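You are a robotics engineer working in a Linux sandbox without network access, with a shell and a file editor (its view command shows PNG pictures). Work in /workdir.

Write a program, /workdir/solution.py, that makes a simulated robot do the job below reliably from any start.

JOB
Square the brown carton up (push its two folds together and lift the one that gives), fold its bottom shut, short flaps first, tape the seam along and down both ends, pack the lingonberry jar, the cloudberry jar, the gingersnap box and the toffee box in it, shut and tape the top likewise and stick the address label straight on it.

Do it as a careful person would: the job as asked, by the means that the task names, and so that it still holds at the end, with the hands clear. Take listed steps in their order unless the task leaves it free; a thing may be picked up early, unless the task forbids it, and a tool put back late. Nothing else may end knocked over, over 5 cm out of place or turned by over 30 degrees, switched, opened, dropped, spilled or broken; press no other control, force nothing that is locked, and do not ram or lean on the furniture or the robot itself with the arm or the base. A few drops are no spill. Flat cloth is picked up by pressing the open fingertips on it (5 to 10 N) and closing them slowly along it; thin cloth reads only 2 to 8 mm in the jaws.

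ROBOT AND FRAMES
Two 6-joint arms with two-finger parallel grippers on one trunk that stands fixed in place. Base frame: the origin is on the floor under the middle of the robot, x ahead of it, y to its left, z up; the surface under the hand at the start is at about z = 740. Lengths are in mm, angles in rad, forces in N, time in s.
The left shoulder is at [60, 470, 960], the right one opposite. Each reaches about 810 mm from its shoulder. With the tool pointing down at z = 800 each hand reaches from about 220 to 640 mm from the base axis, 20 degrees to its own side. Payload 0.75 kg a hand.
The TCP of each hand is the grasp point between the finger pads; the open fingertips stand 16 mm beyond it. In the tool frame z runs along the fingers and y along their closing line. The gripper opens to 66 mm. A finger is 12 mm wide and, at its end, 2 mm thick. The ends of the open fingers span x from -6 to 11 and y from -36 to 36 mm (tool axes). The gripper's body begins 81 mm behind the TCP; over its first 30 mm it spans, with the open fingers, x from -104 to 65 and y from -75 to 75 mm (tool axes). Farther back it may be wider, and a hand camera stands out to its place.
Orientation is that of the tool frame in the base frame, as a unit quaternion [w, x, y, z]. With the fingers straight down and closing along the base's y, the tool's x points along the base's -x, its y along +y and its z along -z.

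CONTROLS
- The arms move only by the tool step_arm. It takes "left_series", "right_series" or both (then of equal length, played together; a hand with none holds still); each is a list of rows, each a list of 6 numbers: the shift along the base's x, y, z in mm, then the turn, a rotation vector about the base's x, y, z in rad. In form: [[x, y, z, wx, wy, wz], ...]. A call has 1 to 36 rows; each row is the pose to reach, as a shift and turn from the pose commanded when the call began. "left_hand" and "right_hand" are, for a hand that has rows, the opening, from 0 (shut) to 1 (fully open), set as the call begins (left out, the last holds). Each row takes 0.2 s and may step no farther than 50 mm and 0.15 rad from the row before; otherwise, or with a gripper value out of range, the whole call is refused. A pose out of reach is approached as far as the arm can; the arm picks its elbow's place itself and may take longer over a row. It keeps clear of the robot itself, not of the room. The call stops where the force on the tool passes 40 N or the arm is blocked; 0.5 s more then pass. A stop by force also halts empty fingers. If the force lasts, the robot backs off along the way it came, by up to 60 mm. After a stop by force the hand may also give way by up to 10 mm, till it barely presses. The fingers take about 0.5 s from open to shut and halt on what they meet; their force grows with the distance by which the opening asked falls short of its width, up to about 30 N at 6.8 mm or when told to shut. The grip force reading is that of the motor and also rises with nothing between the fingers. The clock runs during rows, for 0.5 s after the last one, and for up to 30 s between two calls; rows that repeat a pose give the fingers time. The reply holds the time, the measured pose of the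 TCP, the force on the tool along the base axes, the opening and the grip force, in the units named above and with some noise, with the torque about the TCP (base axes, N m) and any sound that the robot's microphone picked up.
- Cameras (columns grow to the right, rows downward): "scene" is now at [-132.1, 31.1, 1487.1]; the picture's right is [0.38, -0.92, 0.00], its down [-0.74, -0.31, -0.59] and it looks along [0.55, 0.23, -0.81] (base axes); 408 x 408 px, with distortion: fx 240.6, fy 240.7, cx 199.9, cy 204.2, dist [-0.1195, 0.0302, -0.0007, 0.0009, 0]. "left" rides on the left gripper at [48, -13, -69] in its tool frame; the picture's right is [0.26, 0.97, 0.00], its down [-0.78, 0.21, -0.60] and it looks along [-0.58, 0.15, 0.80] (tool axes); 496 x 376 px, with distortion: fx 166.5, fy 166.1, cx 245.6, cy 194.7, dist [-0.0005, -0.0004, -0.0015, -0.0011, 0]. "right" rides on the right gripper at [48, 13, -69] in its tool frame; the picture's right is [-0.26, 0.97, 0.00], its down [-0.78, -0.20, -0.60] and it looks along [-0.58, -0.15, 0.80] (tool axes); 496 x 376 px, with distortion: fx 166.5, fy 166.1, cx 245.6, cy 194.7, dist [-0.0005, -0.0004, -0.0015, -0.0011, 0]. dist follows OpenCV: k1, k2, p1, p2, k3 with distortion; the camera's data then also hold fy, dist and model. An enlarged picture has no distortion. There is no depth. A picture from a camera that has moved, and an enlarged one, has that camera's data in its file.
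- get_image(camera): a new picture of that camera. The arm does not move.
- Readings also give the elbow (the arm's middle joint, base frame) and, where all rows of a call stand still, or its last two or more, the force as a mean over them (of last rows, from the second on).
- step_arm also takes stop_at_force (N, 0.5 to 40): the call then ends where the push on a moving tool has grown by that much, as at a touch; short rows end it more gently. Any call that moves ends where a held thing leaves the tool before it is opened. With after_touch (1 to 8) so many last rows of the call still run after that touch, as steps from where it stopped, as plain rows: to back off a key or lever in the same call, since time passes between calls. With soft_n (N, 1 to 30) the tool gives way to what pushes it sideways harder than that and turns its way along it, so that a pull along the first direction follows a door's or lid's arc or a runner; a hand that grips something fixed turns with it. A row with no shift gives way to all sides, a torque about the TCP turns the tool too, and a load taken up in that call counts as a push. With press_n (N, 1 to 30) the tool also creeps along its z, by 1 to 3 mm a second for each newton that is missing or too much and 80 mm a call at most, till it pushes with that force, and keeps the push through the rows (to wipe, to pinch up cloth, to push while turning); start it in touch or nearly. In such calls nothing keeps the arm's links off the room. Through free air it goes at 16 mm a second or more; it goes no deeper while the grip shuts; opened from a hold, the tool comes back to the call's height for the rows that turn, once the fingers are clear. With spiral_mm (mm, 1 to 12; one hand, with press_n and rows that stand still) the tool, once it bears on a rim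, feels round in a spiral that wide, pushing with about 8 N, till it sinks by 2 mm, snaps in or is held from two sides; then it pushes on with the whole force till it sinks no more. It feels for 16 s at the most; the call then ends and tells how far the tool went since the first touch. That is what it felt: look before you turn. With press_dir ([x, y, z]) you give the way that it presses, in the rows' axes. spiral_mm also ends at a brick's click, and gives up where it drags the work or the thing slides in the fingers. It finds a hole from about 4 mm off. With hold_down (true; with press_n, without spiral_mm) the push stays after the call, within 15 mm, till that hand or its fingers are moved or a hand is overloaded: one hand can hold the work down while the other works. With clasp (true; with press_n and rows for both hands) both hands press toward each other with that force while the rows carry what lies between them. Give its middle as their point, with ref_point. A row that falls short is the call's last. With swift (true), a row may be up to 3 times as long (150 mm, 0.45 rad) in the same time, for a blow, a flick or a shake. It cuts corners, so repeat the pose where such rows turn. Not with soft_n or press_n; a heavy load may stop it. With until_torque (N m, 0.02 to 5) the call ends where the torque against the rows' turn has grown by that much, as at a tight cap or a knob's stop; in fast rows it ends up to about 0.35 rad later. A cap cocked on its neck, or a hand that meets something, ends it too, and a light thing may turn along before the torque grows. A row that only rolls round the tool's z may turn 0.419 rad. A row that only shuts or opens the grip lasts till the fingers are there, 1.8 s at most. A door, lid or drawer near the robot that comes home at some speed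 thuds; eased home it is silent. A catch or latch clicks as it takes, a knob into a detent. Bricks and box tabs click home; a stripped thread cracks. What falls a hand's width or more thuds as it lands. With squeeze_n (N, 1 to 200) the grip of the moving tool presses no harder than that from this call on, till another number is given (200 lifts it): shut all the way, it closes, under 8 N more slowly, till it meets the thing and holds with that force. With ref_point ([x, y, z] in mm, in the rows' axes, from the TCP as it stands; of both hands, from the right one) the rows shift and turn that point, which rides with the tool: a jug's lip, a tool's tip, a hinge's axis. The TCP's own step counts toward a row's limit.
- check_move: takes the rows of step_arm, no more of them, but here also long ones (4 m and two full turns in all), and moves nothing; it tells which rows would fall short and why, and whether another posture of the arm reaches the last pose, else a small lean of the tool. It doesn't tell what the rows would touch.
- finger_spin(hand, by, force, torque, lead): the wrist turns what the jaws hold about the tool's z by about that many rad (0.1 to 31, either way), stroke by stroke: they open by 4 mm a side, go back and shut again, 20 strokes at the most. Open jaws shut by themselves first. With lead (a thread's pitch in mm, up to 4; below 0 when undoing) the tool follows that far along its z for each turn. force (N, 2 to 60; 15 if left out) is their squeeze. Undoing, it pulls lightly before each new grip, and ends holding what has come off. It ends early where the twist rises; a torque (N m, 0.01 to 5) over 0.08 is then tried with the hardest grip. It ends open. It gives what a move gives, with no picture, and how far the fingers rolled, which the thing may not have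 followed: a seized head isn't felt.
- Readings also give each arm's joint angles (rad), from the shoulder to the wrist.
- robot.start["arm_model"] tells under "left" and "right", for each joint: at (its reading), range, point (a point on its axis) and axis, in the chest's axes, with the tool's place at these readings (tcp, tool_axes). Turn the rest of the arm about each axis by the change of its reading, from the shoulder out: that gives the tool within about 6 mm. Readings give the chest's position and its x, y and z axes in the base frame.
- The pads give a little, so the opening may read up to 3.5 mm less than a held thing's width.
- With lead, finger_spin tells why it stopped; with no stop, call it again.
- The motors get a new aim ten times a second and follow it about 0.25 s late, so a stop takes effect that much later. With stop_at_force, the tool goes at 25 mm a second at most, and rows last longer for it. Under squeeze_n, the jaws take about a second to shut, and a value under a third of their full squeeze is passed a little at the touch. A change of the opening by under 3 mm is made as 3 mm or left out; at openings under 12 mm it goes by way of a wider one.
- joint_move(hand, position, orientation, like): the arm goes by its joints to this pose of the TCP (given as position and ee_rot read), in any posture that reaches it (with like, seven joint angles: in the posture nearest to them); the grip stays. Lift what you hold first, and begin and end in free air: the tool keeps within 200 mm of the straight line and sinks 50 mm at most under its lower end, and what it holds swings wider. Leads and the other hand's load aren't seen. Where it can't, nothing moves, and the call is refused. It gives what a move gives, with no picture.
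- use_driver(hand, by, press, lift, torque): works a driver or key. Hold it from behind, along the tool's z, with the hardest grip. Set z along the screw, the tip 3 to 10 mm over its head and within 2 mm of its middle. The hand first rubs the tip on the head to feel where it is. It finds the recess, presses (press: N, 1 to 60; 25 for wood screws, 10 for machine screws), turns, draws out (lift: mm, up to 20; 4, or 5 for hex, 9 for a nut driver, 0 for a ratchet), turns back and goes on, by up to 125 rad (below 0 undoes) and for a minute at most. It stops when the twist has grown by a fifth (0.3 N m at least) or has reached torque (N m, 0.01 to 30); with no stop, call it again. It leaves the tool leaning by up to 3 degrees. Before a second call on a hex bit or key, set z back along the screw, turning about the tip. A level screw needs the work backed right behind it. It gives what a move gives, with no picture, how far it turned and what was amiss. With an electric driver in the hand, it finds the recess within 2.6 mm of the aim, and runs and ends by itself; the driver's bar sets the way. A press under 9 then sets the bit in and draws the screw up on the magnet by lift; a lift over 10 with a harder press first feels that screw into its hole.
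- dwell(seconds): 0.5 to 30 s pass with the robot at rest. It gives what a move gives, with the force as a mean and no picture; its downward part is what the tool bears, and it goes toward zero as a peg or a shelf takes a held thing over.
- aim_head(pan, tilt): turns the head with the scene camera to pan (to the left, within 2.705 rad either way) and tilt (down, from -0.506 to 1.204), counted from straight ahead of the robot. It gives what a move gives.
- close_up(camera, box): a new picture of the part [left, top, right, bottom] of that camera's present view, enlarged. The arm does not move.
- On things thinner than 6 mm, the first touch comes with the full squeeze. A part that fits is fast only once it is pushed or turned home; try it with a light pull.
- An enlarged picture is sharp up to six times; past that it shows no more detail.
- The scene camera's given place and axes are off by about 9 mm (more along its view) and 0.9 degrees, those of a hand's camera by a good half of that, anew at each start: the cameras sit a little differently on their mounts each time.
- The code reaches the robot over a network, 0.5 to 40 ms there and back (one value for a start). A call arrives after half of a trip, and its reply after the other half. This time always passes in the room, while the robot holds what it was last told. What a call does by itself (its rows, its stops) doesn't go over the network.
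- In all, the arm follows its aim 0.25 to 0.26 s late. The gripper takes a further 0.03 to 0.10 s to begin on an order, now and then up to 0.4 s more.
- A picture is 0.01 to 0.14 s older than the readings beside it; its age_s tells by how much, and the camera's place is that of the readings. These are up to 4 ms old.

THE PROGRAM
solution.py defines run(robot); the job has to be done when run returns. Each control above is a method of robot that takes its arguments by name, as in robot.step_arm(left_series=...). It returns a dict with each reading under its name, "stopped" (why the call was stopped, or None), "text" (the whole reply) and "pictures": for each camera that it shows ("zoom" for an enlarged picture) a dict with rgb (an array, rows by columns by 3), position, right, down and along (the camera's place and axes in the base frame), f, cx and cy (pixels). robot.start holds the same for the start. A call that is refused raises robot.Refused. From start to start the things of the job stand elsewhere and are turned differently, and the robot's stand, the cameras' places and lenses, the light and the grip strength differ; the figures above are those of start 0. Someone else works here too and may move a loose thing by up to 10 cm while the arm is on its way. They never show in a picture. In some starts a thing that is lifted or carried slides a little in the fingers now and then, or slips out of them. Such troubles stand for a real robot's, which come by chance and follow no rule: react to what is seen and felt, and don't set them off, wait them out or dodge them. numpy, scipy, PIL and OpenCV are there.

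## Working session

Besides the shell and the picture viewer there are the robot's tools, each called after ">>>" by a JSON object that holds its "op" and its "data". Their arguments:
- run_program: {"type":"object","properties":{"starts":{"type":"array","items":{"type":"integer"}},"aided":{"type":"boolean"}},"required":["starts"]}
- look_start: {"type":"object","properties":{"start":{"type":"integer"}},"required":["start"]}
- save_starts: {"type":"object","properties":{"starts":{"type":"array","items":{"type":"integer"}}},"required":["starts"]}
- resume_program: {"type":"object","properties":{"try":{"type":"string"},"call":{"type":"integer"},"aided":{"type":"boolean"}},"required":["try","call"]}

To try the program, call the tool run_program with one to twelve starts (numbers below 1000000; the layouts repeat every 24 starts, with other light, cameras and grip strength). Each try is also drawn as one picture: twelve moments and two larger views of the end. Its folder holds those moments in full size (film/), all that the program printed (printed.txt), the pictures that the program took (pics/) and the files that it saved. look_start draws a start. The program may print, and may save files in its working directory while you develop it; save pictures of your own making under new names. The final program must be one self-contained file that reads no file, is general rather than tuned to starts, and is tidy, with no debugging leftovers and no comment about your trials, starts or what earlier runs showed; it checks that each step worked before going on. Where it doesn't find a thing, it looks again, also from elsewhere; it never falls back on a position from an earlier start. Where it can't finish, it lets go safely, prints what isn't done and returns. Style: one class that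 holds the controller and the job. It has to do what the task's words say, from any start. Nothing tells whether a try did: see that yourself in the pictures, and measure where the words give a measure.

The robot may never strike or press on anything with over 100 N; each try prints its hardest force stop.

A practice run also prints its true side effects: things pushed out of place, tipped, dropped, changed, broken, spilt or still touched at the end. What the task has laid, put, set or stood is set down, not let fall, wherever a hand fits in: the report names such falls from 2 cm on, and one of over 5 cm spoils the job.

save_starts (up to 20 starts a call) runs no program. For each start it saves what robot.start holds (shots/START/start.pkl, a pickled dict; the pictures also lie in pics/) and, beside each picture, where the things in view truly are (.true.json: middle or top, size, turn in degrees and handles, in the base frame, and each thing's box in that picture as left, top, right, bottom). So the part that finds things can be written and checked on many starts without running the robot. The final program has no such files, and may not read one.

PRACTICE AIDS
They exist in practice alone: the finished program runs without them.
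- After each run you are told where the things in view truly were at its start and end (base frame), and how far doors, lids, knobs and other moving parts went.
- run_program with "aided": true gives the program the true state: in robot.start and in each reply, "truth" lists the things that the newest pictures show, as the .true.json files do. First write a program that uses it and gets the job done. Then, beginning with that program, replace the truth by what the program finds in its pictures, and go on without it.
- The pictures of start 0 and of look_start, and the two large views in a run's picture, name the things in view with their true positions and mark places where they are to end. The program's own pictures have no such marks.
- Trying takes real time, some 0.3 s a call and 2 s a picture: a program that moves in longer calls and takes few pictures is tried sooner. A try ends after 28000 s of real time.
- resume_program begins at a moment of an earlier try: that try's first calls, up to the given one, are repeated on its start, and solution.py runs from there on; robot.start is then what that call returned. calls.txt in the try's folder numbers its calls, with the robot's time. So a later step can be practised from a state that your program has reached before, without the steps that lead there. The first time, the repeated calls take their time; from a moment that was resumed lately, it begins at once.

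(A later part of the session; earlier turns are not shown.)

```bash
cd /workdir/dev; cat c4_shape.py
```

```text
CARD = 3.5
SIZES = dict(zip(ITEMS, (vec(85, 50, 40), vec(70, 45, 35), vec(52, 52, 66), vec(52, 52, 66))))
SIDES = ('near', 'right', 'far', 'left')
END = 103.5                                 # from the carton's middle to the outside of an end wall
BOTTOM_UP, UPRIGHT = 175.0, 108.0           # height of the shut end above the table
ROLLER, ROLLER_RADIUS = vec(141.5, -50.5, 0), 12.0
FIRST, LAST = 154.0, -172.0                 # where the roller begins and ends on the carton's outline
TAPING = {'left': 1, 'right': -1}           # the sides to which the wrists are bent
GUN_HEIGHT = 29.0                           # of its middle plane when it lies on its side
GUN = [block((-153, -29, -18), (-14, -7, 18)), block((-14, -16, -27), (94, 33, 29)), block((16, -46, -27), (64, 63, 29)),
       block((-2, -34, -27), (82, 51, 29)), block((70, -45, -29), (135, -20, 29)), block((128, -63, -29), (154, -26, 29))]
GUN_PINCH = (vec(-38, -18, -4), tool(180))  # the hand on the handle, its camera toward the nose
GUN_GRASP = relative(GUN_PINCH, (np.zeros(3), np.eye(3)))


def lying_carton(x, y, yaw, lean=90.0, shut=False):
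    """The carton on a long wall whose middle is at x, y; its `upper` end faces the robot."""
    floor = (vec(x, y, TABLE), rz(yaw))
    return {'floor': floor, 'frame': within(floor, (vec(70 * cos(lean), 0, CARD + 70 * sin(lean)), rx(90))), 'lean': lean,
            'upper': np.zeros(4), 'lower': np.full(4, 90.0 * shut), 'top': None}


def yaw_of(frame):
    return bearing(frame[1][:, 0])


def squared(flat):
    return lying_carton(*flat['floor'][0][:2], yaw_of(flat['floor']))


def item_boxes(name, frame):
    x, y, z = SIZES[name] / 2
    if 'jar' in name:
        return placed(frame, [(np.zeros(3), rz(a), vec(x, 0.42 * y, z)) for a in (0, 45, 90, 135)])
    return placed(frame, [block((-x, -y, -z), (x, y, z))])


def standing_carton(x, y, yaw, top, upper=(0, 0, 0, 0), lean=90.0):
    floor = (vec(x, y, TABLE), rz(yaw))
    return {'floor': floor, 'frame': raised(floor, top - 54), 'lean': lean, 'upper': vec(*upper),
            'lower': np.full(4, 90.0 * (top == UPRIGHT)), 'top': top}


def carton_panels(carton):
    """Walls and flaps as boxes, by side and part."""
    slant = 70 * vec(cos(carton['lean']), sin(carton['lean']), 0)
    panels = {}
    for k, side in enumerate(SIDES):
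        long, way = k % 2 == 0, 1 if k in (1, 2) else -1
        half, height = (100, 50.5) if long else (70, 47.0)
        wall = within(carton['frame'], (way * (slant if long else vec(100, 0, 0)),
                                        rz(180 * (k // 2) + (0 if long else carton['lean']))))
        panels[side, 'wall'] = placed(wall, [block((-half, -CARD, -height), (half, 0, height))])[0]
        for part, way in (('upper', 1), ('lower', -1)):
            hinge = within(wall, (way * height * UP, rx(-way * carton[part][k])))
            panels[side, part] = placed(hinge, [block((2.5 - half, -CARD, 0), (half - 2.5, 0, 70 * way))])[0]
    return panels


def carton_boxes(carton, *without):
    """The carton's panels, but for the upper flaps of the sides named."""
    return [b for (side, part), b in carton_panels(carton).items() if part != 'upper' or side not in without]


def on_floor(carton, poses):
    """A list of {hand: pose} in the carton's floor frame as a path for each hand."""
    return {h: [within(carton['floor'], p[h]) for p in poses] for h in poses[0]}


def lifted(poses, by):
    return {h: raised(p, by) for h, p in poses.items()}


def facing(hand, dip, skew=0.0, roll=0.0):
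    """Tool axes, in the carton's floor frame, of a hand that points at the carton from its own end."""
    return tool(90 + 90 * SIDE[hand] + skew, dip, roll)


def carried(carton, goal, lift):
    """The carton's frames on the way to a goal frame, with its lowest edge `lift` above the table."""
    corners = (skin(carton_boxes(carton), 500) - carton['frame'][0]) @ carton['frame'][1]
    frames = [between(carton['frame'], goal, part) for part in np.linspace(0, 1, 9)]
    return [carton['frame'], *[(vec(*p[:2], TABLE + lift - (corners @ r[2]).min()), r) for p, r in frames], goal]


def outline(top, way):
    """The roller's middle, and the outward normal, `way` mm from the middle of the seam, over the edge and down the end."""
    flat, radius = END - 6, ROLLER_RADIUS + 5
    angle = np.clip((abs(way) - flat) / radius, 0, math.pi / 2)
    normal = vec(np.sign(way) * math.sin(angle), 0, math.cos(angle))
    down = max(0.0, abs(way) - flat - radius * math.pi / 2)
    return vec(np.clip(way, -flat, flat), 0, top - 5 - down) + radius * normal, normal


def leading(axes, normal, spots):
    """Of the tool's spots the one that first meets a face with this normal."""
    return min(spots, key=lambda s: normal @ axes @ vec(*s))


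def span(frames, carton):
    """Points on the carton at each of its frames."""
    points = (skin(carton_boxes(carton), 45) - carton['frame'][0]) @ carton['frame'][1]
    return np.array([p + points @ r.T for p, r in frames])


class Moves:
    # ------------------------------------------------- the hands at the carton
    # Poses are in the carton's floor frame: x along it to the right, y away from the robot, z up from the table.

    @staticmethod
    def at_fold(hand, lean, squeeze, shove, across, dip):
        """The left fingertips stop the left fold, and the right ones push the right fold up along its arc, while both
        shove the carton to the right. Past square, it rocks up on its right lower edge between them."""
        middle = vec(np.interp(lean, (30, 80), (0, shove)), across, 0)
        if lean <= 88 and hand == 'left':
            dip = np.interp(lean, (30, 80), (dip, 42))
            stop = middle + vec(min(0, 1.3 * squeeze) - np.interp(lean, (45, 88), (97, 102)) - 17 * sin(dip), 0, 0.5)
            return reaching(stop, facing(hand, dip), (11, 0, TIP))
        if lean <= 88:
            fold = middle + vec(100 + 140 * cos(lean) - squeeze, 0, 4 + 140 * sin(lean))
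            return reaching(fold, facing(hand, np.interp(lean, (10, 30), (dip, 55))), (-6, 0, TIP))
        rock = np.interp(lean, (108, 150), (0, 34))
        along, out = (vec(cos(a), 0, sin(a)) for a in (lean - rock, lean - rock + 90))
        if hand == 'left':
            point, dip = 200 * vec(-cos(rock), 0, sin(rock)) + 11 * along + 0.5 * out, np.interp(lean, (90, 112, 150), (42, 37, 15))
        else:
            point, dip = np.interp(lean, (115, 135), (140, 130)) * along + 3 * out, 55
        return reaching(middle + vec(100, 0, 4) + point, facing(hand, dip), (-6, 0, TIP))

    @staticmethod
    def on_flat(hand, x, dip, skew):
        return reaching(vec(x, 0, 9), facing(hand, dip, skew), (11, 0, TIP))

    @staticmethod
    def at_short_flap(hand, top, angle, skew):
        """The upper finger of the open hand on a short flap; the lower one stays outside the wall."""
        dip, radius = np.interp(angle, (90, 135, 145), (58, 66, 70)), np.interp(angle, (90, 105), (52, 50))
        side = SIDE[hand]
        axes = facing(hand, dip, skew, 90 * side)
        normal = vec(side * cos(angle), 0, sin(angle))
        point = vec(side * (100 - radius * sin(angle)), 0, top - 7 + radius * cos(angle)) + CARD * normal
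        return reaching(point, axes, leading(axes, normal, [(2.5, y * np.sign(axes[2, 1]), TIP) for y in (33, 35)]))

    @staticmethod
    def at_long_flap(hand, top, angle, radius, skew, dip, inside=False):
        """The shut left hand on the near flap, or the shut right hand on the far one."""
        side, axes = SIDE[hand], facing(hand, dip, skew)
        normal = vec(0, side * cos(angle), sin(angle))
        point = vec(side * np.interp(angle, (45, 80), (0, 8)), side * (70 - radius * sin(angle)), top - CARD + radius * cos(angle))
        corners = [(x, y, TIP) for x in (-6, 11) for y in (-3, 3)]
        if inside:
            return reaching(point, axes, leading(axes, -normal, corners))
        return reaching(point + CARD * normal, axes, leading(axes, normal, corners))

    @staticmethod
    def on_top(top, height, x, y, skew, dip):
        """The open left hand on the shut flaps."""
        return reaching(vec(x, y, top + height), facing('left', dip, skew), (11, 0, TIP))

    @staticmethod
    def at_seam(grasp, top, way, lean, off=0.0, y=0.0):
        """The right hand with the gun's roller `off` the carton's outline; at lean 0 the gun's nose points down."""
        middle, normal = outline(top, way)
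        axes = np.column_stack([(sin(lean), 0, -cos(lean)), (cos(lean), 0, sin(lean)), (0, -1, 0)])
        return carrier((middle + off * normal + vec(0, y, 0) - axes @ ROLLER, axes), grasp)

    @staticmethod
    def at_end_wall(hand, squeeze, roll, tilt):
        """In the carton's own frame: the fingertips on an end wall, near the shut bottom."""
        side = SIDE[hand]
        axes = facing(hand, 0, 0, -side * roll) @ ry(tilt)
        return reaching(vec(side * (END - squeeze), -48, 24), axes, leading(axes, vec(side, 0, 0), [(-6, 0, TIP), (11, 0, TIP)]))

    # ------------------------------------------------------------ the variants

    @staticmethod
    def ways_of_each(carton, keys, poses):
        """For each hand its variants: poses(hand, *key) in the carton's floor frame, entered from above."""
        def ways(hand):
            for key in keys[hand]:
                path = [within(carton['floor'], p) for p in poses(hand, *key)]
                yield key, [raised(path[0], 55), *path]
        return {h: ways(h) for h in keys}

    def drag_ways(self, carton, goal):
        """Fingertips press on the flat carton and drag it; it takes both hands to turn it."""
        frames = [relative(carton['floor'], between(carton['floor'], goal['floor'], t)) for t in np.linspace(0, 1, 5)]
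        spots = {'left': -40, 'right': 160} if abs(yaw_of(frames[-1])) > 1 else {'right': 80}
        keys = {h: [(x, d, s) for d in (70, 55, 45) for s in (0, 25, 50, -25)] for h, x in spots.items()}
        return self.ways_of_each(carton, keys, lambda h, *key: [within(f, self.on_flat(h, *key)) for f in frames])

    def square_ways(self, carton, shove):
        keys = {'left': [(a, d) for d in (62, 72, 52) for a in (0, -20, 20, -35, 35)], 'right': [(a, d) for d in (55, 68) for a in (0, -20, 20)]}
        stations = ((2, -10), (10, 8), (30, 5), (80, 2), (110, 0), (130, 0), (148, 0))
        return self.ways_of_each(carton, keys, lambda h, *key: [self.at_fold(h, *s, shove, *key) for s in stations])

    def short_flap_ways(self, carton):
        return self.ways_of_each(carton, dict.fromkeys(HANDS, ((0,), (12,), (-12,), (-22,))),
                                 lambda h, skew: [self.at_short_flap(h, carton['top'], a, skew) for a in (-25, 30, 90, 135, 160)])

    def long_flap_ways(self, carton):
        def poses(hand, *key):
            start = min(0, carton['upper'][1 + SIDE[hand]]) - 22
            return [self.at_long_flap(hand, carton['top'], a, r, *key) for a, r in ((start, 88), (start, 58), (0, 55), (45, 55), (95, 42))]
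        return self.ways_of_each(carton, dict.fromkeys(HANDS, [(s, d) for s in (25, 12, 0, -12) for d in (50, 65, 78)]), poses)

    def splay_ways(self, carton):
        return self.ways_of_each(carton, dict.fromkeys(HANDS, [(s, d) for d in (50, 65) for s in (25, 12, 0, -12)]),
                                 lambda h, *key: [self.at_long_flap(h, carton['top'], a, 55, *key, True) for a in (20, -30, -70, -110)])

    def first_end_ways(self, carton, grasp):
        top = carton['top']
        for lean in (-45, -30, -15):
            gun = [self.at_seam(grasp, top, *p) for p in ((FIRST, lean, 25), (FIRST, lean), (124, lean), (95, -15), (25, -5))]
            for hold in ((-12, 0, 0, 45), (-12, 0, 0, 37), (-12, 0, 15, 37)):
                yield (lean, hold), on_floor(carton, [{'left': self.on_top(top, 0, *hold), 'right': g} for g in gun])

    def last_end_way(self, carton, grasp, avoid):
        """The room, the gun's lean and the left hand's hold for the left end, where the arms cross."""
        top, walls, gun = carton['top'], carton_boxes(carton), placed(grasp, GUN)
        holds = list(itertools.product((10, -30), (0, 35), (-10, 15, -30, 35, -50), (45, 55, 35, 65)))
        poses = [within(carton['floor'], self.on_top(top, -6, *hold)) for hold in holds]
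        left, reach = inverse('left', *map(np.array, zip(*poses)), TAPING['left'])
        reach = np.minimum(reach, self.clearance('left', left, avoid, walls, 66, []) - 4) + 10
        best = (-np.inf, None, None)
        for lean in (65, 75, 56, 85, 48):
            path = [within(carton['floor'], self.at_seam(grasp, top, *p)) for p in ((-125, lean, 12), (LAST + 12, lean, 12), (LAST, lean))]
            right, room = inverse('right', *map(np.array, zip(*path)), TAPING['right'])
            room = min(room.min(), self.clearance('right', right, avoid, walls, 22, gun).min()) - 6 * (lean < 50)
            if room > best[0]:
                apart = self.clearance('left', left, [], self.arm_boxes('right', right[1], 22, gun), 66, []) - 4
                rooms = np.minimum(np.minimum(apart, reach), room)
                k = np.argmax(rooms + 0.05 * np.minimum(apart, 50))
                best = max(best, (rooms[k], lean, holds[k]), key=lambda b: b[0])
        return best

    def pinch_ways(self, carton, goal):
        """A hand pinches a flap and carries the carton to its goal."""
        frames = carried(carton, goal['frame'], 12)
        panels = carton_panels(carton)
        pinches = [(h, 2, 0, facing(h, dip)) for h in HANDS[::-1] for dip in (70, 55, 85)]
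        if carton['top'] is None:
            pinches = [(h, 2 - SIDE[h], across * SIDE[h], rx(-90) @ tool(90, dip)) for h in HANDS[::-1]
                       for dip, across in ((48, -13), (35, 5), (25, 25))] + pinches
        for key, (hand, k, across, axes) in enumerate(pinches):
            pinch = within(relative(carton['frame'], panels[SIDES[k], 'upper']), (vec(across, 0, 18), rz(-90 * k) @ axes))
            path = [within(f, pinch) for f in frames]
            yield key, {hand: [backed(path[0], 46), *path, raised(path[-1], 50)]}

    def roll_over_ways(self, carton, goal):
        """The hands clasp the carton by its ends and roll it away from the robot onto its side."""
        frames = carried(carton, (goal['frame'][0], goal['frame'][1] @ rx(180)), 10)

        def ways(hand):
            for key in [(roll, tilt) for tilt in (0, 12, -12, 24, -24) for roll in (60, 90, 30)]:
                loose = self.at_end_wall(hand, -22, *key)
                path = [within(frames[0], loose), *[within(f, self.at_end_wall(hand, 0, *key)) for f in frames], within(frames[-1], loose)]
                yield key, [raised(path[0], 40), *path, raised(path[-1], 40)]
        return {h: ways(h) for h in HANDS}

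    @staticmethod
    def gun_ways(gun, grasp=GUN_GRASP):
        """The right hand takes the lying gun by its handle and rolls it up on its tape, so that it can't swivel."""
        for skew in (0, -6, 6, -12, 12):
            for way in (-1, 1):
                skewed = relative((np.zeros(3), rz(-skew)), grasp)
                path = [carrier((vec(*gun[0][:2], TABLE + (63 if way < 0 else 50) * sin(a) + GUN_HEIGHT * cos(a)), gun[1] @ rx(-way * a)),
                                grasp if a else skewed) for a in (0, 15, 30, 45, 58)]
                yield (skew, way), {'right': [raised(path[0], 70), *path, raised(path[-1], 130)]}

    @staticmethod
    def item_grasp(name, dip):
        """The tool's pose in an item's frame."""
        return vec(0, 0, SIZES[name][2] / 2 - (12 if 'jar' in name else 11)), tool(0, dip)

    def item_ways(self, hand, name, frame, dips):
        """Down onto an item, or onto its place, from above."""
        toward = bearing(frame[0] - shoulder_of(hand))
        yaws = toward + np.arange(0, 360, 30) if 'jar' in name else yaw_of(frame) + vec(0, 180)
        for dip in dips:
            for yaw in sorted(yaws, key=lambda a: abs(wrap(a - toward))):
                pose = within((frame[0], rz(yaw)), self.item_grasp(name, dip))
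                yield dip, {hand: [raised(pose, 75), pose]}

    def packing_ways(self, name, dips=(78, 85, 70, 62)):
        """The jars go in the middle, and the boxes at the ends, where the hand has to lean inward with them."""
        half, end = SIZES[name] / 2, 1 - 2 * (ITEMS.index(name) % 2)
        for dip, heading in itertools.product(dips, (90, -90)):
            if 'jar' in name:
                frames = [(vec(0, y * end, 5 + half[2]), rz(heading)) for y in (32, 30)]
            else:
                frames = [within((vec(x * end, y * np.sign(heading), 8), ry(-lean * end)), (vec(end * half[1], 0, half[2]), rz(heading)))
                          for x, lean in ((42, 22), (39, 22), (41, 26), (38, 18)) for y in (60 - half[0], 50 - half[0])]
            for frame in frames:
                frame = within(self.carton['floor'], frame)
                pose = within(frame, self.item_grasp(name, dip))
                yield (dip, frame), {'right': [raised(pose, 185), raised(pose, 60), pose]}

    # -------------------------------------------------------------- the places

    def foot_room(self, carton, frames, without=()):
        """How far the carton keeps from other things at these frames."""
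        return gaps(span(frames, carton), self.obstacles('carton', *without)).min()

    @staticmethod
    def best_of(candidates, tests, enough):
        """The first candidate that has enough room in all tests, else the one with the most: its room and itself."""
        best = (-12.0, None)
        for candidate in candidates:
            room = np.inf
            for test in tests:
                room = min(room, test(candidate, best[0] + 1))
                if room <= best[0] + 1.5:
                    break
            else:
                best = (room, candidate)
                if room >= enough:
                    break
        return best

    def room_for(self, ways, opening, beat, without=(), **options):
        return self.choose(ways, self.obstacles('carton', *without), [], 12, beat, openings=dict.fromkeys(HANDS, opening), **options)[0]

    def standing_place(self, lying, top, beat=-12.0):
        """Where a lying carton can be stood up."""
        x, y = lying['floor'][0][:2]
        yaw = yaw_of(lying['floor'])
        places = (standing_carton(u, v, w, top) for w in (yaw, -90) for v in (y, y + 40, y - 40) for u in (330, 300, 360, 275))
        return self.best_of(places, [lambda c, b: self.foot_room(lying, carried(lying, c['frame'], 12)[1:]) + 5,
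                                     lambda c, b: self.room_for(self.pinch_ways(lying, c), 30, max(b, beat))], 10)

    def squaring_place(self, flat):
        """The nearest place where there is room to square the flat carton up and stand it up, and how far to shove it."""
        x, y = within(flat['floor'], (vec(70, 0, 0), np.eye(3)))[0][:2]
        yaw = yaw_of(flat['floor'])
        moves = sorted(itertools.product(range(370, 481, 20), range(-160, 161, 20), {-90, -80, -70, -100, yaw}),
                       key=lambda m: math.hypot(m[0] - x, m[1], 2 * (m[2] - yaw)))
        places = itertools.chain([flat], (lying_carton(u - 70 * cos(w), y + v - 70 * sin(w), w, flat['lean']) for u, v, w in moves))
        least = min(self.foot_room(flat, [flat['frame']]) - 1, 8)
        places = (c for c in places if self.foot_room(flat, [between(flat['frame'], c['frame'], t) for t in (0.3, 0.6, 1)]) >= least)
        return self.best_of(((c, shove) for c in places for shove in (45, 0, 80)), [
            lambda c, b: self.room_for(self.square_ways(*c), 66, b),
            lambda c, b: np.inf if c[0] is flat else self.room_for(self.drag_ways(flat, c[0]), 66, b),
            lambda c, b: self.standing_place(squared(c[0]), BOTTOM_UP, b)[0]], 6)

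    def lying_place(self, carton, beat=-12.0):
        """Where the carton, its bottom taped, can be rolled over and then stood up."""
        y = carton['floor'][0][1]
        places = (lying_carton(u, y + v, w, shut=True) for w in (-85, -70) for v in (-30, 0, -70) for u in (420, 445, 400, 470))
        return self.best_of(places, [
            lambda c, b: self.foot_room(carton, carried(carton, (c['frame'][0], c['frame'][1] @ rx(180)), 10)[1:]) + 5,
            lambda c, b: self.room_for(self.roll_over_ways(carton, c), 26, max(b, beat)),
            lambda c, b: self.standing_place(c, UPRIGHT, max(b, beat))[0]], 10)

    def working_place(self, top):
        """Where the hands have room to shut and tape the carton."""
        gone = ITEMS if top == UPRIGHT else ()
        free = self.obstacles('carton', 'gun', *gone)
        grips = {'left': 66, 'right': 22}
        shut = lambda c: {**c, 'upper': np.full(4, 90.0)}
        tests = [lambda c, b: self.foot_room(c, [c['frame']]) + 5,
                 lambda c, b: self.last_end_way(shut(c), GUN_GRASP, free)[0],
                 lambda c, b: self.room_for(self.short_flap_ways(c), 66, b, gone) + 5,
                 lambda c, b: self.room_for(self.long_flap_ways(c), 0, b, gone) + 5,
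                 lambda c, b: self.choose(self.first_end_ways(shut(c), GUN_GRASP), free, carton_boxes(shut(c)), 20, b, openings=grips,
                                          held={'right': placed(GUN_GRASP, GUN)}, bends=TAPING)[0]]
        if top == BOTTOM_UP:
            tests.append(lambda c, b: self.lying_place(shut(c), b - 5)[0] + 5)
        spots = sorted(itertools.product(range(300, 441, 20), range(-240, -19, 20), (-45, -55, -65, -75)),
                       key=lambda s: math.hypot(s[0] - 350, s[1] + 100, 4 * (s[2] + 60)))
        return self.best_of((standing_carton(*s, top) for s in spots), tests, 15)

    def packing_way(self, name, dips=(78, 85, 70, 62)):
        sides = [b for (_, part), b in carton_panels(self.carton).items() if part != 'lower']
        avoid, best = self.obstacles('carton', name) + sides, (-np.inf,)
        for dip in dips:
            held = placed(relative(self.item_grasp(name, dip), (np.zeros(3), np.eye(3))), [block(-SIZES[name] / 2, SIZES[name] / 2)])
            found = self.choose(self.packing_ways(name, [dip]), avoid, [], 6, openings={'right': SIZES[name][1] + 8},
                                held={'right': [] if 'jar' in name else held}, bends={'right': 1})
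            best = max(best, found, key=lambda f: f[0])
        return best

    def item_room(self, hand, name, frame, dips, beat=-np.inf):
        return self.choose(self.item_ways(hand, name, frame, dips), self.obstacles(name), [], 8, beat,
                           openings={hand: min(66, SIZES[name][1] + 16)}, bends={hand: 1})

    def passing_place(self, name, dip):
        """Where the left hand can set an item down for the right hand to take it at this dip."""
        start, half = self.items[name], SIZES[name] / 2
        dips = [d for d in (75, 60, 48) if self.item_room('left', name, start, [d], 0)[0] > 1]
        others = self.obstacles(name, 'preserve board')

        def places():
            for x, y in sorted(itertools.product(range(240, 481, 20), range(-220, 161, 20)), key=lambda p: math.hypot(p[0] - 300, p[1])):
                for yaw in (0,) if 'jar' in name else (-90, -65, -115, -40):
                    points = vec(x, y, TABLE + 4) + skin([block(-half * (1, 1, 0), half * (1, 1, 0))], 30) @ rz(yaw).T
                    board = gaps(points[:, None], self.world['preserve board'])
                    if board.min() > 10 or gaps((points[:, None] + vec(x, y, TABLE + 4)) / 2, self.world['preserve board']).max() < -3.9:
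                        level = TABLE + (0 if board.min() > 10 else 8)
                        if gaps((points + 15 * UP)[None], others)[0] > 18:
                            yield vec(x, y, level + half[2]), rz(yaw)

        room, place = self.best_of(places(), [lambda f, b: self.item_room('right', name, f, [dip], b)[0],
                                              lambda f, b: self.item_room('left', name, f, dips, b)[0]], 8)
        return room, place, dips
```

```bash
cd /workdir/dev; cat c5_job.py; cat dev.py mk.py mock.py
```

```text
class Job:
    # ----------------------------------------------------------------- steps

    def set_carton(self, carton):
        self.carton = carton
        self.world['carton'] = carton_boxes(carton)

    def pick(self, what, ways, grips, touch=(), without=(), **options):
        """The way with the most room for a step."""
        room, key, paths, tracks = self.choose(ways, self.obstacles('carton', *without), list(touch), openings=grips, **options)
        print(what, key, round(room))
        if room < -6:
            raise Failed(f'there is no room to {what}')
        return key, paths, {h: t[0] for h, t in tracks.items()}

    def work(self, poses, **options):
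        """Follow poses that are given in the carton's floor frame."""
        return self.follow(on_floor(self.carton, poses), **options)

    def tip_up(self, goal):
        _, paths, starts = self.pick('stand the carton up', self.tip_ways(self.carton, goal), dict.fromkeys(HANDS, 30))
        (hand, path), = paths.items()
        self.park(OTHER[hand])
        self.travel(starts, {hand: 30})
        self.settle(hand)
        self.follow({hand: path[1:2]}, stride=8)
        self.grip({hand: 0})
        self.follow({hand: path[2:-2]}, stride=15)
        self.follow({hand: path[-2:-1]}, stride=4)
        self.grip({hand: 30})
        self.follow({hand: path[-1:]}, stride=12)
        self.set_carton(goal)
        self.park(hand)
        self.see_carton()

    def fold_short_flaps(self):
        top = self.carton['top']
        skew, _, starts = self.pick('fold the short flaps', self.short_flap_ways(self.carton), dict.fromkeys(HANDS, 66))
        self.travel(starts, dict.fromkeys(HANDS, 66))
        self.work([self.at_short_flaps(top, -25, skew)])
        self.work([self.at_short_flaps(top, a, skew) for a in range(-15, 136, 15)], stride=10)
        self.work([self.at_short_flaps(top, a, skew) for a in (145, 155, 163)], stride=4)
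        self.call('dwell', seconds=6)
        poses = [self.at_short_flaps(top, a, skew) for a in (135, 110, 80, 50)]
        self.work(poses + [lifted(poses[-1], 50)], stride=12)
        self.carton['upper'][[1, 3]] = 90
        self.see_carton()

    def fold_long_flaps(self):
        top = self.carton['top']
        skews, paths, starts = self.pick('fold the long flaps', self.long_flap_ways(self.carton), dict.fromkeys(HANDS, 0))
        self.travel(starts, dict.fromkeys(HANDS, 0))
        self.follow({h: p[1:2] for h, p in paths.items()})
        arc = [(a, 55) for a in (-40, -20, -5, 10, 25, 45) if a > min(self.carton['upper'][[0, 2]]) - 15]
        self.work([self.at_long_flaps(top, a, r, skews) for a, r in arc + [(60, 50), (75, 45), (90, 42), (95, 42)]], stride=8)
        self.call('dwell', seconds=5)
        poses = [self.at_long_flaps(top, a, r, skews) for a, r in ((70, 45), (45, 50), (30, 55))]
        self.work(poses + [lifted(poses[-1], 50)], stride=12)
        self.carton['upper'][[0, 2]] = 57
        self.see_carton()

    def take_gun(self):
        self.see_gun()
        _, paths, starts = self.pick('take the tape gun', self.gun_ways(self.gun), {'right': 45}, without=('gun',), bends={'right': 1}, enough=5)
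        path = paths['right']
        self.travel(starts, {'right': 45})
        self.follow({'right': [raised(path[1], 35)]})
        self.settle('right')
        self.follow({'right': path[1:2]}, stride=10)
        self.grip({'right': 0}, 5)
        del self.world['gun']
        self.follow({'right': path[2:-1]}, stride=10, swing=0.06)
        self.grasp, self.held['right'] = GUN_GRASP, placed(GUN_GRASP, GUN)
        self.opening['right'] = 22
        self.follow({'right': path[-1:]}, stride=12)

    def roller(self):
        """The roller's middle in the carton's floor frame, as the arm's readings have it."""
        return relative(self.carton['floor'], within(within(self.pose('right'), self.grasp), (ROLLER, np.eye(3))))[0]

    def guide(self, *stations, **options):
        """Take the roller through stations (way, lean, off), and note how far it strays from the seam."""
        self.work([self.at_seam(self.grasp, self.carton['top'], *s, y=self.steer) for s in stations], **options)
        self.steer = np.clip(self.steer - 0.8 * self.roller()[1], -16, 16)

    def stick(self, way, lean):
        """Press the roller on till the tape is heard to take; gives the depth of the push."""
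        self.guide((way, lean, 8), stride=10, rest=1)
        middle, normal = outline(self.carton['top'], way)
        for off in np.arange(0, -30, -3):
            self.guide((way, lean, off), stride=3, rest=1)
            push = (self.roller() - middle) @ normal - off
            print('   stick', off, round(push, 1), self.heard())
            if 'rip' in self.heard() or push > 16:
                return off - 2
        raise Failed('the tape does not take')

    def hold_down(self, x, skew, dip, clear):
        top = self.carton['top']
        above = backed(within(self.carton['floor'], self.on_top(top, x, clear, skew, dip)['left']), 25)
        self.travel({'left': self.posture('left', above)}, {'left': 66})
        self.work([self.on_top(top, x, z, skew, dip) for z in (clear, -24)], stride=9)

    def let_go(self):
        self.shift('left', 36 * UP, stride=9)
        self.follow({'left': [backed(self.aimed('left'), 50)]})

    def tape(self):
        shut = {**self.carton, 'upper': np.full(4, 90.0)}
        grips = {'left': 66, 'right': 22}
        (lean, skew, dip), _, starts = self.pick('tape the right end', self.first_end_ways(shut, self.grasp), grips,
                                                 carton_boxes(shut), bends=TAPING)
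        self.travel({'right': starts['right']}, pace=0.6)
        self.hold_down(-12, skew, dip, 45)
        self.see_carton()
        self.see_grasp()
        self.steer = 0.0
        off = self.stick(FIRST, lean); self.gun_rep('stuck')
        self.guide((122, lean, off), stride=6); self.gun_rep('wall')
        self.guide((122, lean, 12), (110, 0.7 * lean, 18), (90, -15, 18), stride=8); self.gun_rep('over')
        off = self.stick(90, -15); self.gun_rep('top')
        for way in (60, 25):
            self.guide((way, 0, off), stride=8); self.gun_rep('way')
        self.snap(within(shut['floor'],(vec(50,0,shut['top']),np.eye(3)))[0],400,'mid'); self.dump('mid')
        self.let_go()
        self.set_carton({**self.carton, 'upper': np.full(4, 90.0)})
        self.park('left')
        for way in (-15, -55, -92):
            self.guide((way, 15, off), stride=8); self.gun_rep('way')
        self.see_carton()
        (begin, lean, (x, _, skew, dip)), _, _ = self.pick('tape the left end', self.last_end_ways(self.carton, self.grasp), grips,
                                                           carton_boxes(self.carton), bends=TAPING, enough=16)
        self.guide((-108, 20, off / 2), (-124, 30, 10), stride=5); self.gun_rep('past')
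        self.guide((-124, lean, 14), (begin, lean, 14), stride=10); self.gun_rep('hover')
        self.hold_down(x, skew, dip, 12); self.gun_rep('held'); self.dump('held')
        off = self.stick(begin, lean); self.gun_rep('stuck')
        self.guide((LAST, lean, off), stride=6); self.gun_rep('down')
        self.guide((LAST, lean, 16), stride=5)
        self.let_go()
        self.park('left')
        self.shift('right', 120 * UP, stride=10); self.gun_rep('up')
import pickle, time, json, os
np.set_printoptions(precision=1, suppress=True, linewidth=170)
class Dev:
    n=0
    def call(self,name,**k):
        self.n+=1
        r=super().call(name,**k)
        if not hasattr(self,'truth'): self.truth={}
        self.take_truth(r)
        if r.get('stopped'): print('STOP',self.n,r['stopped'])
        for l in r['text'].split('\n'):
            if not l.startswith(('time_s','left_','right_','chest','head pan','left joints','right joints','picture','truth','taken','stops so far','stopped in')) and 'times; it has' not in l and l.strip() and name!='check_move': print('  >>',self.n,l[:200])
        return r
    def take_truth(self,r):
        if r.get('truth'):
            self.fresh=set()
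            for t in r['truth']:
                k=t['name'].replace('brown carton ','').replace('brown ',''); self.truth[k]=t; self.fresh.add(k)
    def free_way(self,hand,goal,*a):
        t=time.time(); w=super().free_way(hand,goal,*a)
        if getattr(self,'verbose',0) or time.time()-t>3: print('   way',hand,'%.1fs'%(time.time()-t),*[np.degrees(q).round().astype(int) for q in [self.aim[hand]]+w])
        return w
    def show(self,*hs,tag=''):
        for h in hs:
            p,R=self.pose(h)
            print(self.n,tag,h[0],'p',p,'lag',self.lag(h),'rot',np.degrees(turn_of(self.aimed(h)[1]@R.T)),'F',np.round(self.reading[h+'_ft_force']),'w',self.width(h),self.reading[h+'_gripper_force'])
    def cs(self,tag=''):
        ab=lambda k:''.join(w[:2] if i==0 else w[0].upper() for i,w in enumerate(k.split()))
        c=self.truth.get('carton') if 'carton' in self.fresh else None
        print(self.n,tag,'%.0fs'%self.reading['time_s'],c and (c['centre'],c['yaw'],c['tilt']),' '.join('%s=%d'%(ab(k),t['now']) for k,t in sorted(self.truth.items()) if 'now' in t and k in self.fresh))
    def dump(self,name):
        pickle.dump({k:v for k,v in self.__dict__.items() if k not in('robot','reading','heard')},open(name+'.pkl','wb')); print('saved',name,'at call',self.n)
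    def snap(self,P,span=450,name=None):
        """scene close-up around a point"""
        if getattr(self,'head',None)!=tuple(self.reading['head pan, tilt']) or not hasattr(self,'ov'):
            self.ov=self.picture('scene'); self.head=tuple(self.reading['head pan, tilt'])
        v=self.corrected('scene',self.ov); u=project(v,P)[0]; r=span/2*v['f']/np.linalg.norm(P-v['position'])
        u=np.clip(u,r+1,407-r)
        z=self.corrected('scene',self.enlarged('scene',(u[0]-r,u[1]-r,u[0]+r,u[1]+r)))
        if name: cv2.imwrite('s%03d_%s.png'%(self.n,name),z['rgb'][...,::-1])
        return z

tcp=lambda tip,R:(tip-16*R[:,2],R)
def gun(roller,travel,theta,dip=0,pinch=vec(-38,-18,-7)):
    t=rz(travel)[:,0]; c,s=math.cos(math.radians(theta)),math.sin(math.radians(theta))
    x=-c*UP-s*t; y=-c*t+s*UP; G=np.column_stack([x,y,np.cross(x,y)])
    return roller+G@(pinch-vec(141.5,-50.5,0)), G@ry(-dip)@DOWN
def gun_truth(b):
    g=b.truth['blue tape gun']
    if not g['handles']: return vec(0,0,0),np.eye(3)
    C=vec(*g['centre']); d=unit(vec(*g['handles'][0])-C); y=b.pose('right')[1][:,1]
    z=unit(np.cross(-d,y)); G=np.column_stack([-d,np.cross(z,-d),z])@rz(-math.degrees(math.atan2(18,94)))
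    return C+G@vec(141.5,-50.5,0),G
def gun_show(b,tag=''):
    r,G=gun_truth(b); p,R=b.pose('right')
    print('    roller',r,'in hand',R.T@(r-p),'twist',np.degrees(turn_of(R.T@G@DOWN)),'qlag',(b.aim['right']-b.joints('right'))*1000,[ (k,v) for k,v in b.truth.items() if 'tape' in k and 'gun' not in k])
def at(point,R,local): return point-R@np.asarray(local,float),R
def cframe(b):
    c=b.truth['carton']; O=vec(*c['centre'][:2],TABLE); Rc=rz(c['yaw']); return (lambda x,y,z:O+Rc@vec(x,y,z)),c['yaw']
def cpose(b):
    """carton axes (x along the long walls, y toward the top flaps, z from front wall to back wall) and the front wall's centre"""
    T=b.truth; c=vec(*T['carton']['centre']); g=lambda k:vec(*T[k]['centre'])
    return c
def flaps(b,tag=''):
    b.picture('scene'); b.cs(tag)
def sframe(b):
    """standing carton: W(x along, y across, z) about its middle"""
    c=b.truth['carton']; yaw=c['yaw']; t=b.truth['right wall']['now'] if 'right wall' in b.fresh else b.truth['left wall']['now']
    up=1 if c['centre'][2]>830 else -1
    O=vec(*c['centre'][:2],TABLE)+rz(yaw)@vec(70*math.cos(math.radians(t)),up*71.75,0)
    return (lambda x,y,z:O+rz(yaw)@vec(x,y,z)),yaw
def gun_grasp(b):
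    b.picture('scene')
    if type(b.robot).__name__=='Mock': return getattr(b,'grasp',None) or (vec(-159,-31,111),ry(38.3)@DOWN)
    r,G=gun_truth(b); p,R=b.pose('right'); b.grasp=(R.T@(r-p),R.T@G); return b.grasp
def gun2(grasp,roller,travel,theta):
    t=rz(travel)[:,0]; c,s=math.cos(math.radians(theta)),math.sin(math.radians(theta))
    x=-c*UP-s*t; y=-c*t+s*UP; R=np.column_stack([x,y,np.cross(x,y)])@grasp[1].T
    return roller-R@grasp[0],R
def gun_rel(b,W,yaw,tag=''):
    r,G=gun_truth(b); p,R=b.pose('right'); Y=rz(yaw); T=b.truth; g=Y.T@G
    print(b.n,tag,'roller',Y.T@(r-W(0,0,0)),'phi %.0f side %.0f skew %.0f'%(math.degrees(math.atan2(g[0,0],-g[2,0])),math.degrees(math.asin(g[2,2])),math.degrees(math.asin(g[0,2]))),'inhand',R.T@(r-p),'lag',b.lag('right'),'F',np.round(Y.T@b.reading['right_ft_force']),'w',b.width('right'),'| cart',T['carton']['centre'],T['carton']['yaw'],T['carton']['tilt'],[T[k+' bottom flap']['now'] for k in('front','back')],[(k,v) for k,v in T.items() if 'tape' in k and 'gun' not in k])

LEAF={0:(175,116,318,117),1:(241,96,385,83),2:(185,92,325,71),3:(218,71,362,50),4:(215,94,357,80),5:(216,85,357,86),6:(218,64,358,80),7:(234,104,378,84),8:(233,55,372,90),9:(215,87,357,89),10:(210,107,348,81),11:(184,105,322,122),12:(172,100,307,128),13:(255,103,395,77),14:(176,52,318,75),15:(217,113,355,96),16:(253,88,394,98),17:(215,107,355,103),18:(162,81,302,63),19:(166,85,306,104),20:(230,78,370,80),21:(250,52,395,53),22:(235,82,376,101),23:(172,65,312,78)}
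class Truth:
    """perception stand-ins"""
    def mock(s): return type(s.robot).__name__=='Mock'
    def true_world(s,i):
        T=s.truth; fr=lambda t:(vec(*t['centre']),rz(t['yaw']))
        for k in ITEMS+('preserve board',):
            if k in T: h=vec(*T[k]['size'])/2; s.world[k]=placed(fr(T[k]),[block(-h,h)])
        s.items={k:fr(T[k]) for k in ITEMS}
        for k in ITEMS: s.world[k]=item_boxes(k,s.items[k])
        if 'address label' in T: s.world['feeder']=placed(fr(T['address label']),[block((-60,-35,-75),(60,85,0)),block((-38,-57,-2),(38,0,0))])
        s.gun=fr(T['blue tape gun']); s.world['gun']=placed(s.gun,GUN)
        u=LEAF[i]; p,q=vec(900-3*u[1],700-3*u[0],TABLE),vec(900-3*u[3],700-3*u[2],TABLE)
        s.world['leaflet']=placed(((p+q)/2,rz(bearing(q-p))@rx(-15)),[block((-215,0,0),(215,20,280))])
    def true_carton(s):
        T=s.truth; c=T['carton']; yaw=c['yaw']; x,y,z=c['centre']
        t=[T[k]['now'] for k in('right wall','left wall') if k in s.fresh] or [T.get('left wall',{'now':88})['now']]; t=t[0]
        now=lambda k,e:T.get('%s %s flap'%(k,e),{'now':0})['now']
        if c['tilt']<45: return lying_carton(x,y,yaw,t)
        if c['tilt']>135:
            o=vec(x,y,0)+rz(yaw)@vec(70*cos(t),0,0); k=lying_carton(*(o-rz(yaw)@vec(70*cos(t),0,0))[:2],yaw,t,True); k['upper']=vec(*[now(a,'top') for a in('back','right','front','left')]); return k
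        up=1 if z>830 else -1; o=vec(x,y,0)+rz(yaw)@vec(70*cos(t),up*71.75,0)
        if up>0: return standing_carton(o[0],o[1],yaw,BOTTOM_UP,[now(a,'bottom') for a in('front','right','back','left')],t)
        return standing_carton(o[0],o[1],yaw,UPRIGHT,[now(a,'top') for a in('back','right','front','left')],180-t)
    def see_carton(s):
        s.picture('scene')
        if s.mock(): s.set_carton(getattr(s,'carton',None) or s.true_carton()); return
        c=s.true_carton(); s.set_carton(c); print(s.n,'%.0fs carton'%s.reading['time_s'],c['floor'][0][:2],round(bearing(c['floor'][1][:,0])),'tilt',s.truth['carton']['tilt'],'lean',c['lean'],c['upper'])
    def see_gun(s):
        s.picture('scene'); g=s.truth['blue tape gun']; s.gun=vec(*g['centre']),rz(g['yaw']); s.world['gun']=placed(s.gun,GUN)
    def true_grasp(s):
        s.picture('scene')
        if s.mock(): return GUN_GRASP
        g=s.truth['blue tape gun']; C=vec(*g['centre']); d=unit(vec(*g['handles'][0])-C); p,R=s.pose('right'); y=R@GUN_GRASP[1][:,1]
        z=unit(np.cross(-d,y)); G=np.column_stack([-d,np.cross(z,-d),z])@rz(-math.degrees(math.atan2(18,94)))
        return relative((p,R),(C,G))
    def see_grasp(s):
        s.grasp=s.true_grasp(); s.held['right']=placed(s.grasp,GUN); s.show_grasp(s.grasp)
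    def show_grasp(s,g,tag=''):
        print(s.n,tag,'grasp: roller',g[0]+g[1]@ROLLER,'turn',np.degrees(turn_of(g[1]@GUN_GRASP[1].T)),'q',np.degrees(s.joints('right')).round(),'w',s.width('right'))
    def gun_rep(s,tag):
        g=s.true_grasp(); fl=s.carton['floor']; loc=lambda pose,g:relative(fl,within(within(pose,g),(ROLLER,np.eye(3))))
        t,r,a=loc(s.pose('right'),g),loc(s.pose('right'),s.grasp),loc(s.aimed('right'),s.grasp); c=s.carton if s.mock() else s.true_carton()
        print(s.n,tag,'aim',a[0],'read',r[0],'true',t[0],'phi %.0f side %.0f'%(math.degrees(math.atan2(t[1][0,0],-t[1][2,0])),math.degrees(math.asin(t[1][2,2]))),'| cart',relative(fl,c['floor'])[0][:2],round(bearing(c['floor'][1][:,0])),s.truth['carton']['tilt'],c['upper'][[0,2]])
        s.log=getattr(s,'log',[])+[dict(tag=tag,aim=s.aim['right'].copy(),sent=s.sent['right'].copy(),read=s.read_joints('right'),err=s.joint_error['right'],slack=s.slack['right'].copy(),g=g,grasp=s.grasp,floor=fl,top=s.carton['top'],F=s.reading['right_ft_force'],T=s.reading['right_wrist_torque'])]
#!/usr/bin/env python3
"""mk.py exp.py [state.pkl]: builds ../solution.py for an experiment"""
import sys,glob,base64,zlib,re,py_compile
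src=''.join(open(f).read() for f in sorted(glob.glob('/workdir/dev/c[0-9]*.py')))
classes=[c for c in re.findall(r'^class (\w+):',src,re.M)]
src+='\n'+open('/workdir/dev/dev.py').read()
src+='\nclass B(Truth,Dev,%s):\n    def __init__(self,robot):\n        self.truth={}; self.fresh=set(); self.init_motion(robot)\n        if STATE:\n            st=pickle.load(open(STATE,"rb")); st.pop("heard",0); self.__dict__.update(st)\n            if "aim" not in st: [(self.restart(h),self.resync(h)) for h in HANDS]\n        self.take_truth(robot.start)\n'%','.join(classes[::-1])
src+='import base64,zlib\nSTATE=%r\n'%(__import__('os').path.abspath(sys.argv[2]) if len(sys.argv)>2 else None)
src+=open(sys.argv[1]).read()
open('/workdir/solution.py','w').write(src); py_compile.compile('/workdir/solution.py',doraise=True)
#!/usr/bin/env python3
"""kinematic dry run of ../solution.py: mock.py START [state.pkl]"""
import sys,pickle,json,runpy,os,io,contextlib,traceback
import numpy as np
from c0_geom import *
class Refused(Exception): pass
class Mock:
    Refused=Refused
    def __init__(s,i,st):
        s.start=pickle.load(open(f'/workdir/shots/{i}/start.pkl','rb')); th={}
        for c in('scene','left','right'):
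            for t in json.load(open(f'/workdir/shots/{i}/pics/000_{c}.true.json'))['things']: th[t['name']]=t
        if i==8: th['blue tape gun']={'name':'blue tape gun','centre':[427,-540,769],'yaw':-9,'tilt':0,'foot_top_z':[0,0],'handles':[]}
        if st and st.get('truth'): th.update({t['name']:t for t in st['truth'].values()})
        s.start['truth']=list(th.values()); s.r=dict(s.start); s.pics=s.start['pictures']; s.t=0
        s.q={h:np.delete(np.array(s.r[h+'_joint angles']),2) for h in HANDS}
        if st and 'sent' in st:
            s.q=dict(st['sent']); s.start=s.rep()
    def rep(s):
        r=dict(s.r); r['time_s']=s.t; r['text']='heard: rip'
        for h in HANDS: r[h+'_joint angles']=list(np.insert(s.q[h],2,0)); r[h+'_position']=list(forward(h,s.q[h])[0])
        return r
    def step_arm(s,**k):
        n=0
        for h in HANDS:
            if h+'_hand' in k: s.r[h+'_gripper_width']=66*k[h+'_hand']
            if h+'_series' not in k: continue
            p,R=forward(h,s.q[h]); n=len(k[h+'_series']); last=np.zeros(3),np.eye(3)
            for row in k[h+'_series']:
                T=turn(row[3:]); assert np.linalg.norm(row[:3]-last[0])<=50 and np.linalg.norm(turn_of(T@last[1].T))<=.15,'row too long'
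                last=np.array(row[:3]),T
                q=min([inverse(h,p+row[:3],T@R,bd)[0] for bd in(1,-1)],key=lambda q:np.abs(q-s.q[h]).sum())
                if (q<JOINT_RANGE[:,0]).any() or (q>JOINT_RANGE[:,1]).any() or np.linalg.norm(forward(h,q)[0]-p-row[:3])>1: q=None
                if q is None: print('MOCK unreachable',h,p+row[:3],file=sys.stderr)
                else: s.q[h]=q
        s.t+=.2*n+.5
        return s.rep()
    def get_image(s,camera): return {**s.rep(),'pictures':s.pics}
    def close_up(s,camera,box): return {'text':'','stopped':None,'pictures':{'zoom':s.pics[camera]}}
    def aim_head(s,pan,tilt): return s.rep()
    def dwell(s,seconds): s.t+=seconds; return s.rep()
os.makedirs('/tmp/mock',exist_ok=True); 
g=runpy.run_path('/workdir/solution.py'); os.chdir('/tmp/mock')
m=Mock(int(sys.argv[1]),pickle.load(open(g['STATE'],'rb')) if g.get('STATE') else None)
o=io.StringIO()
try:
    with contextlib.redirect_stdout(o): g['run'](m)
    print(o.getvalue()[-6500:] if len(sys.argv)>2 else '','mock ok, %.0f s'%m.t)
except Exception: print(o.getvalue()[-600:]); traceback.print_exc(limit=-5)
```

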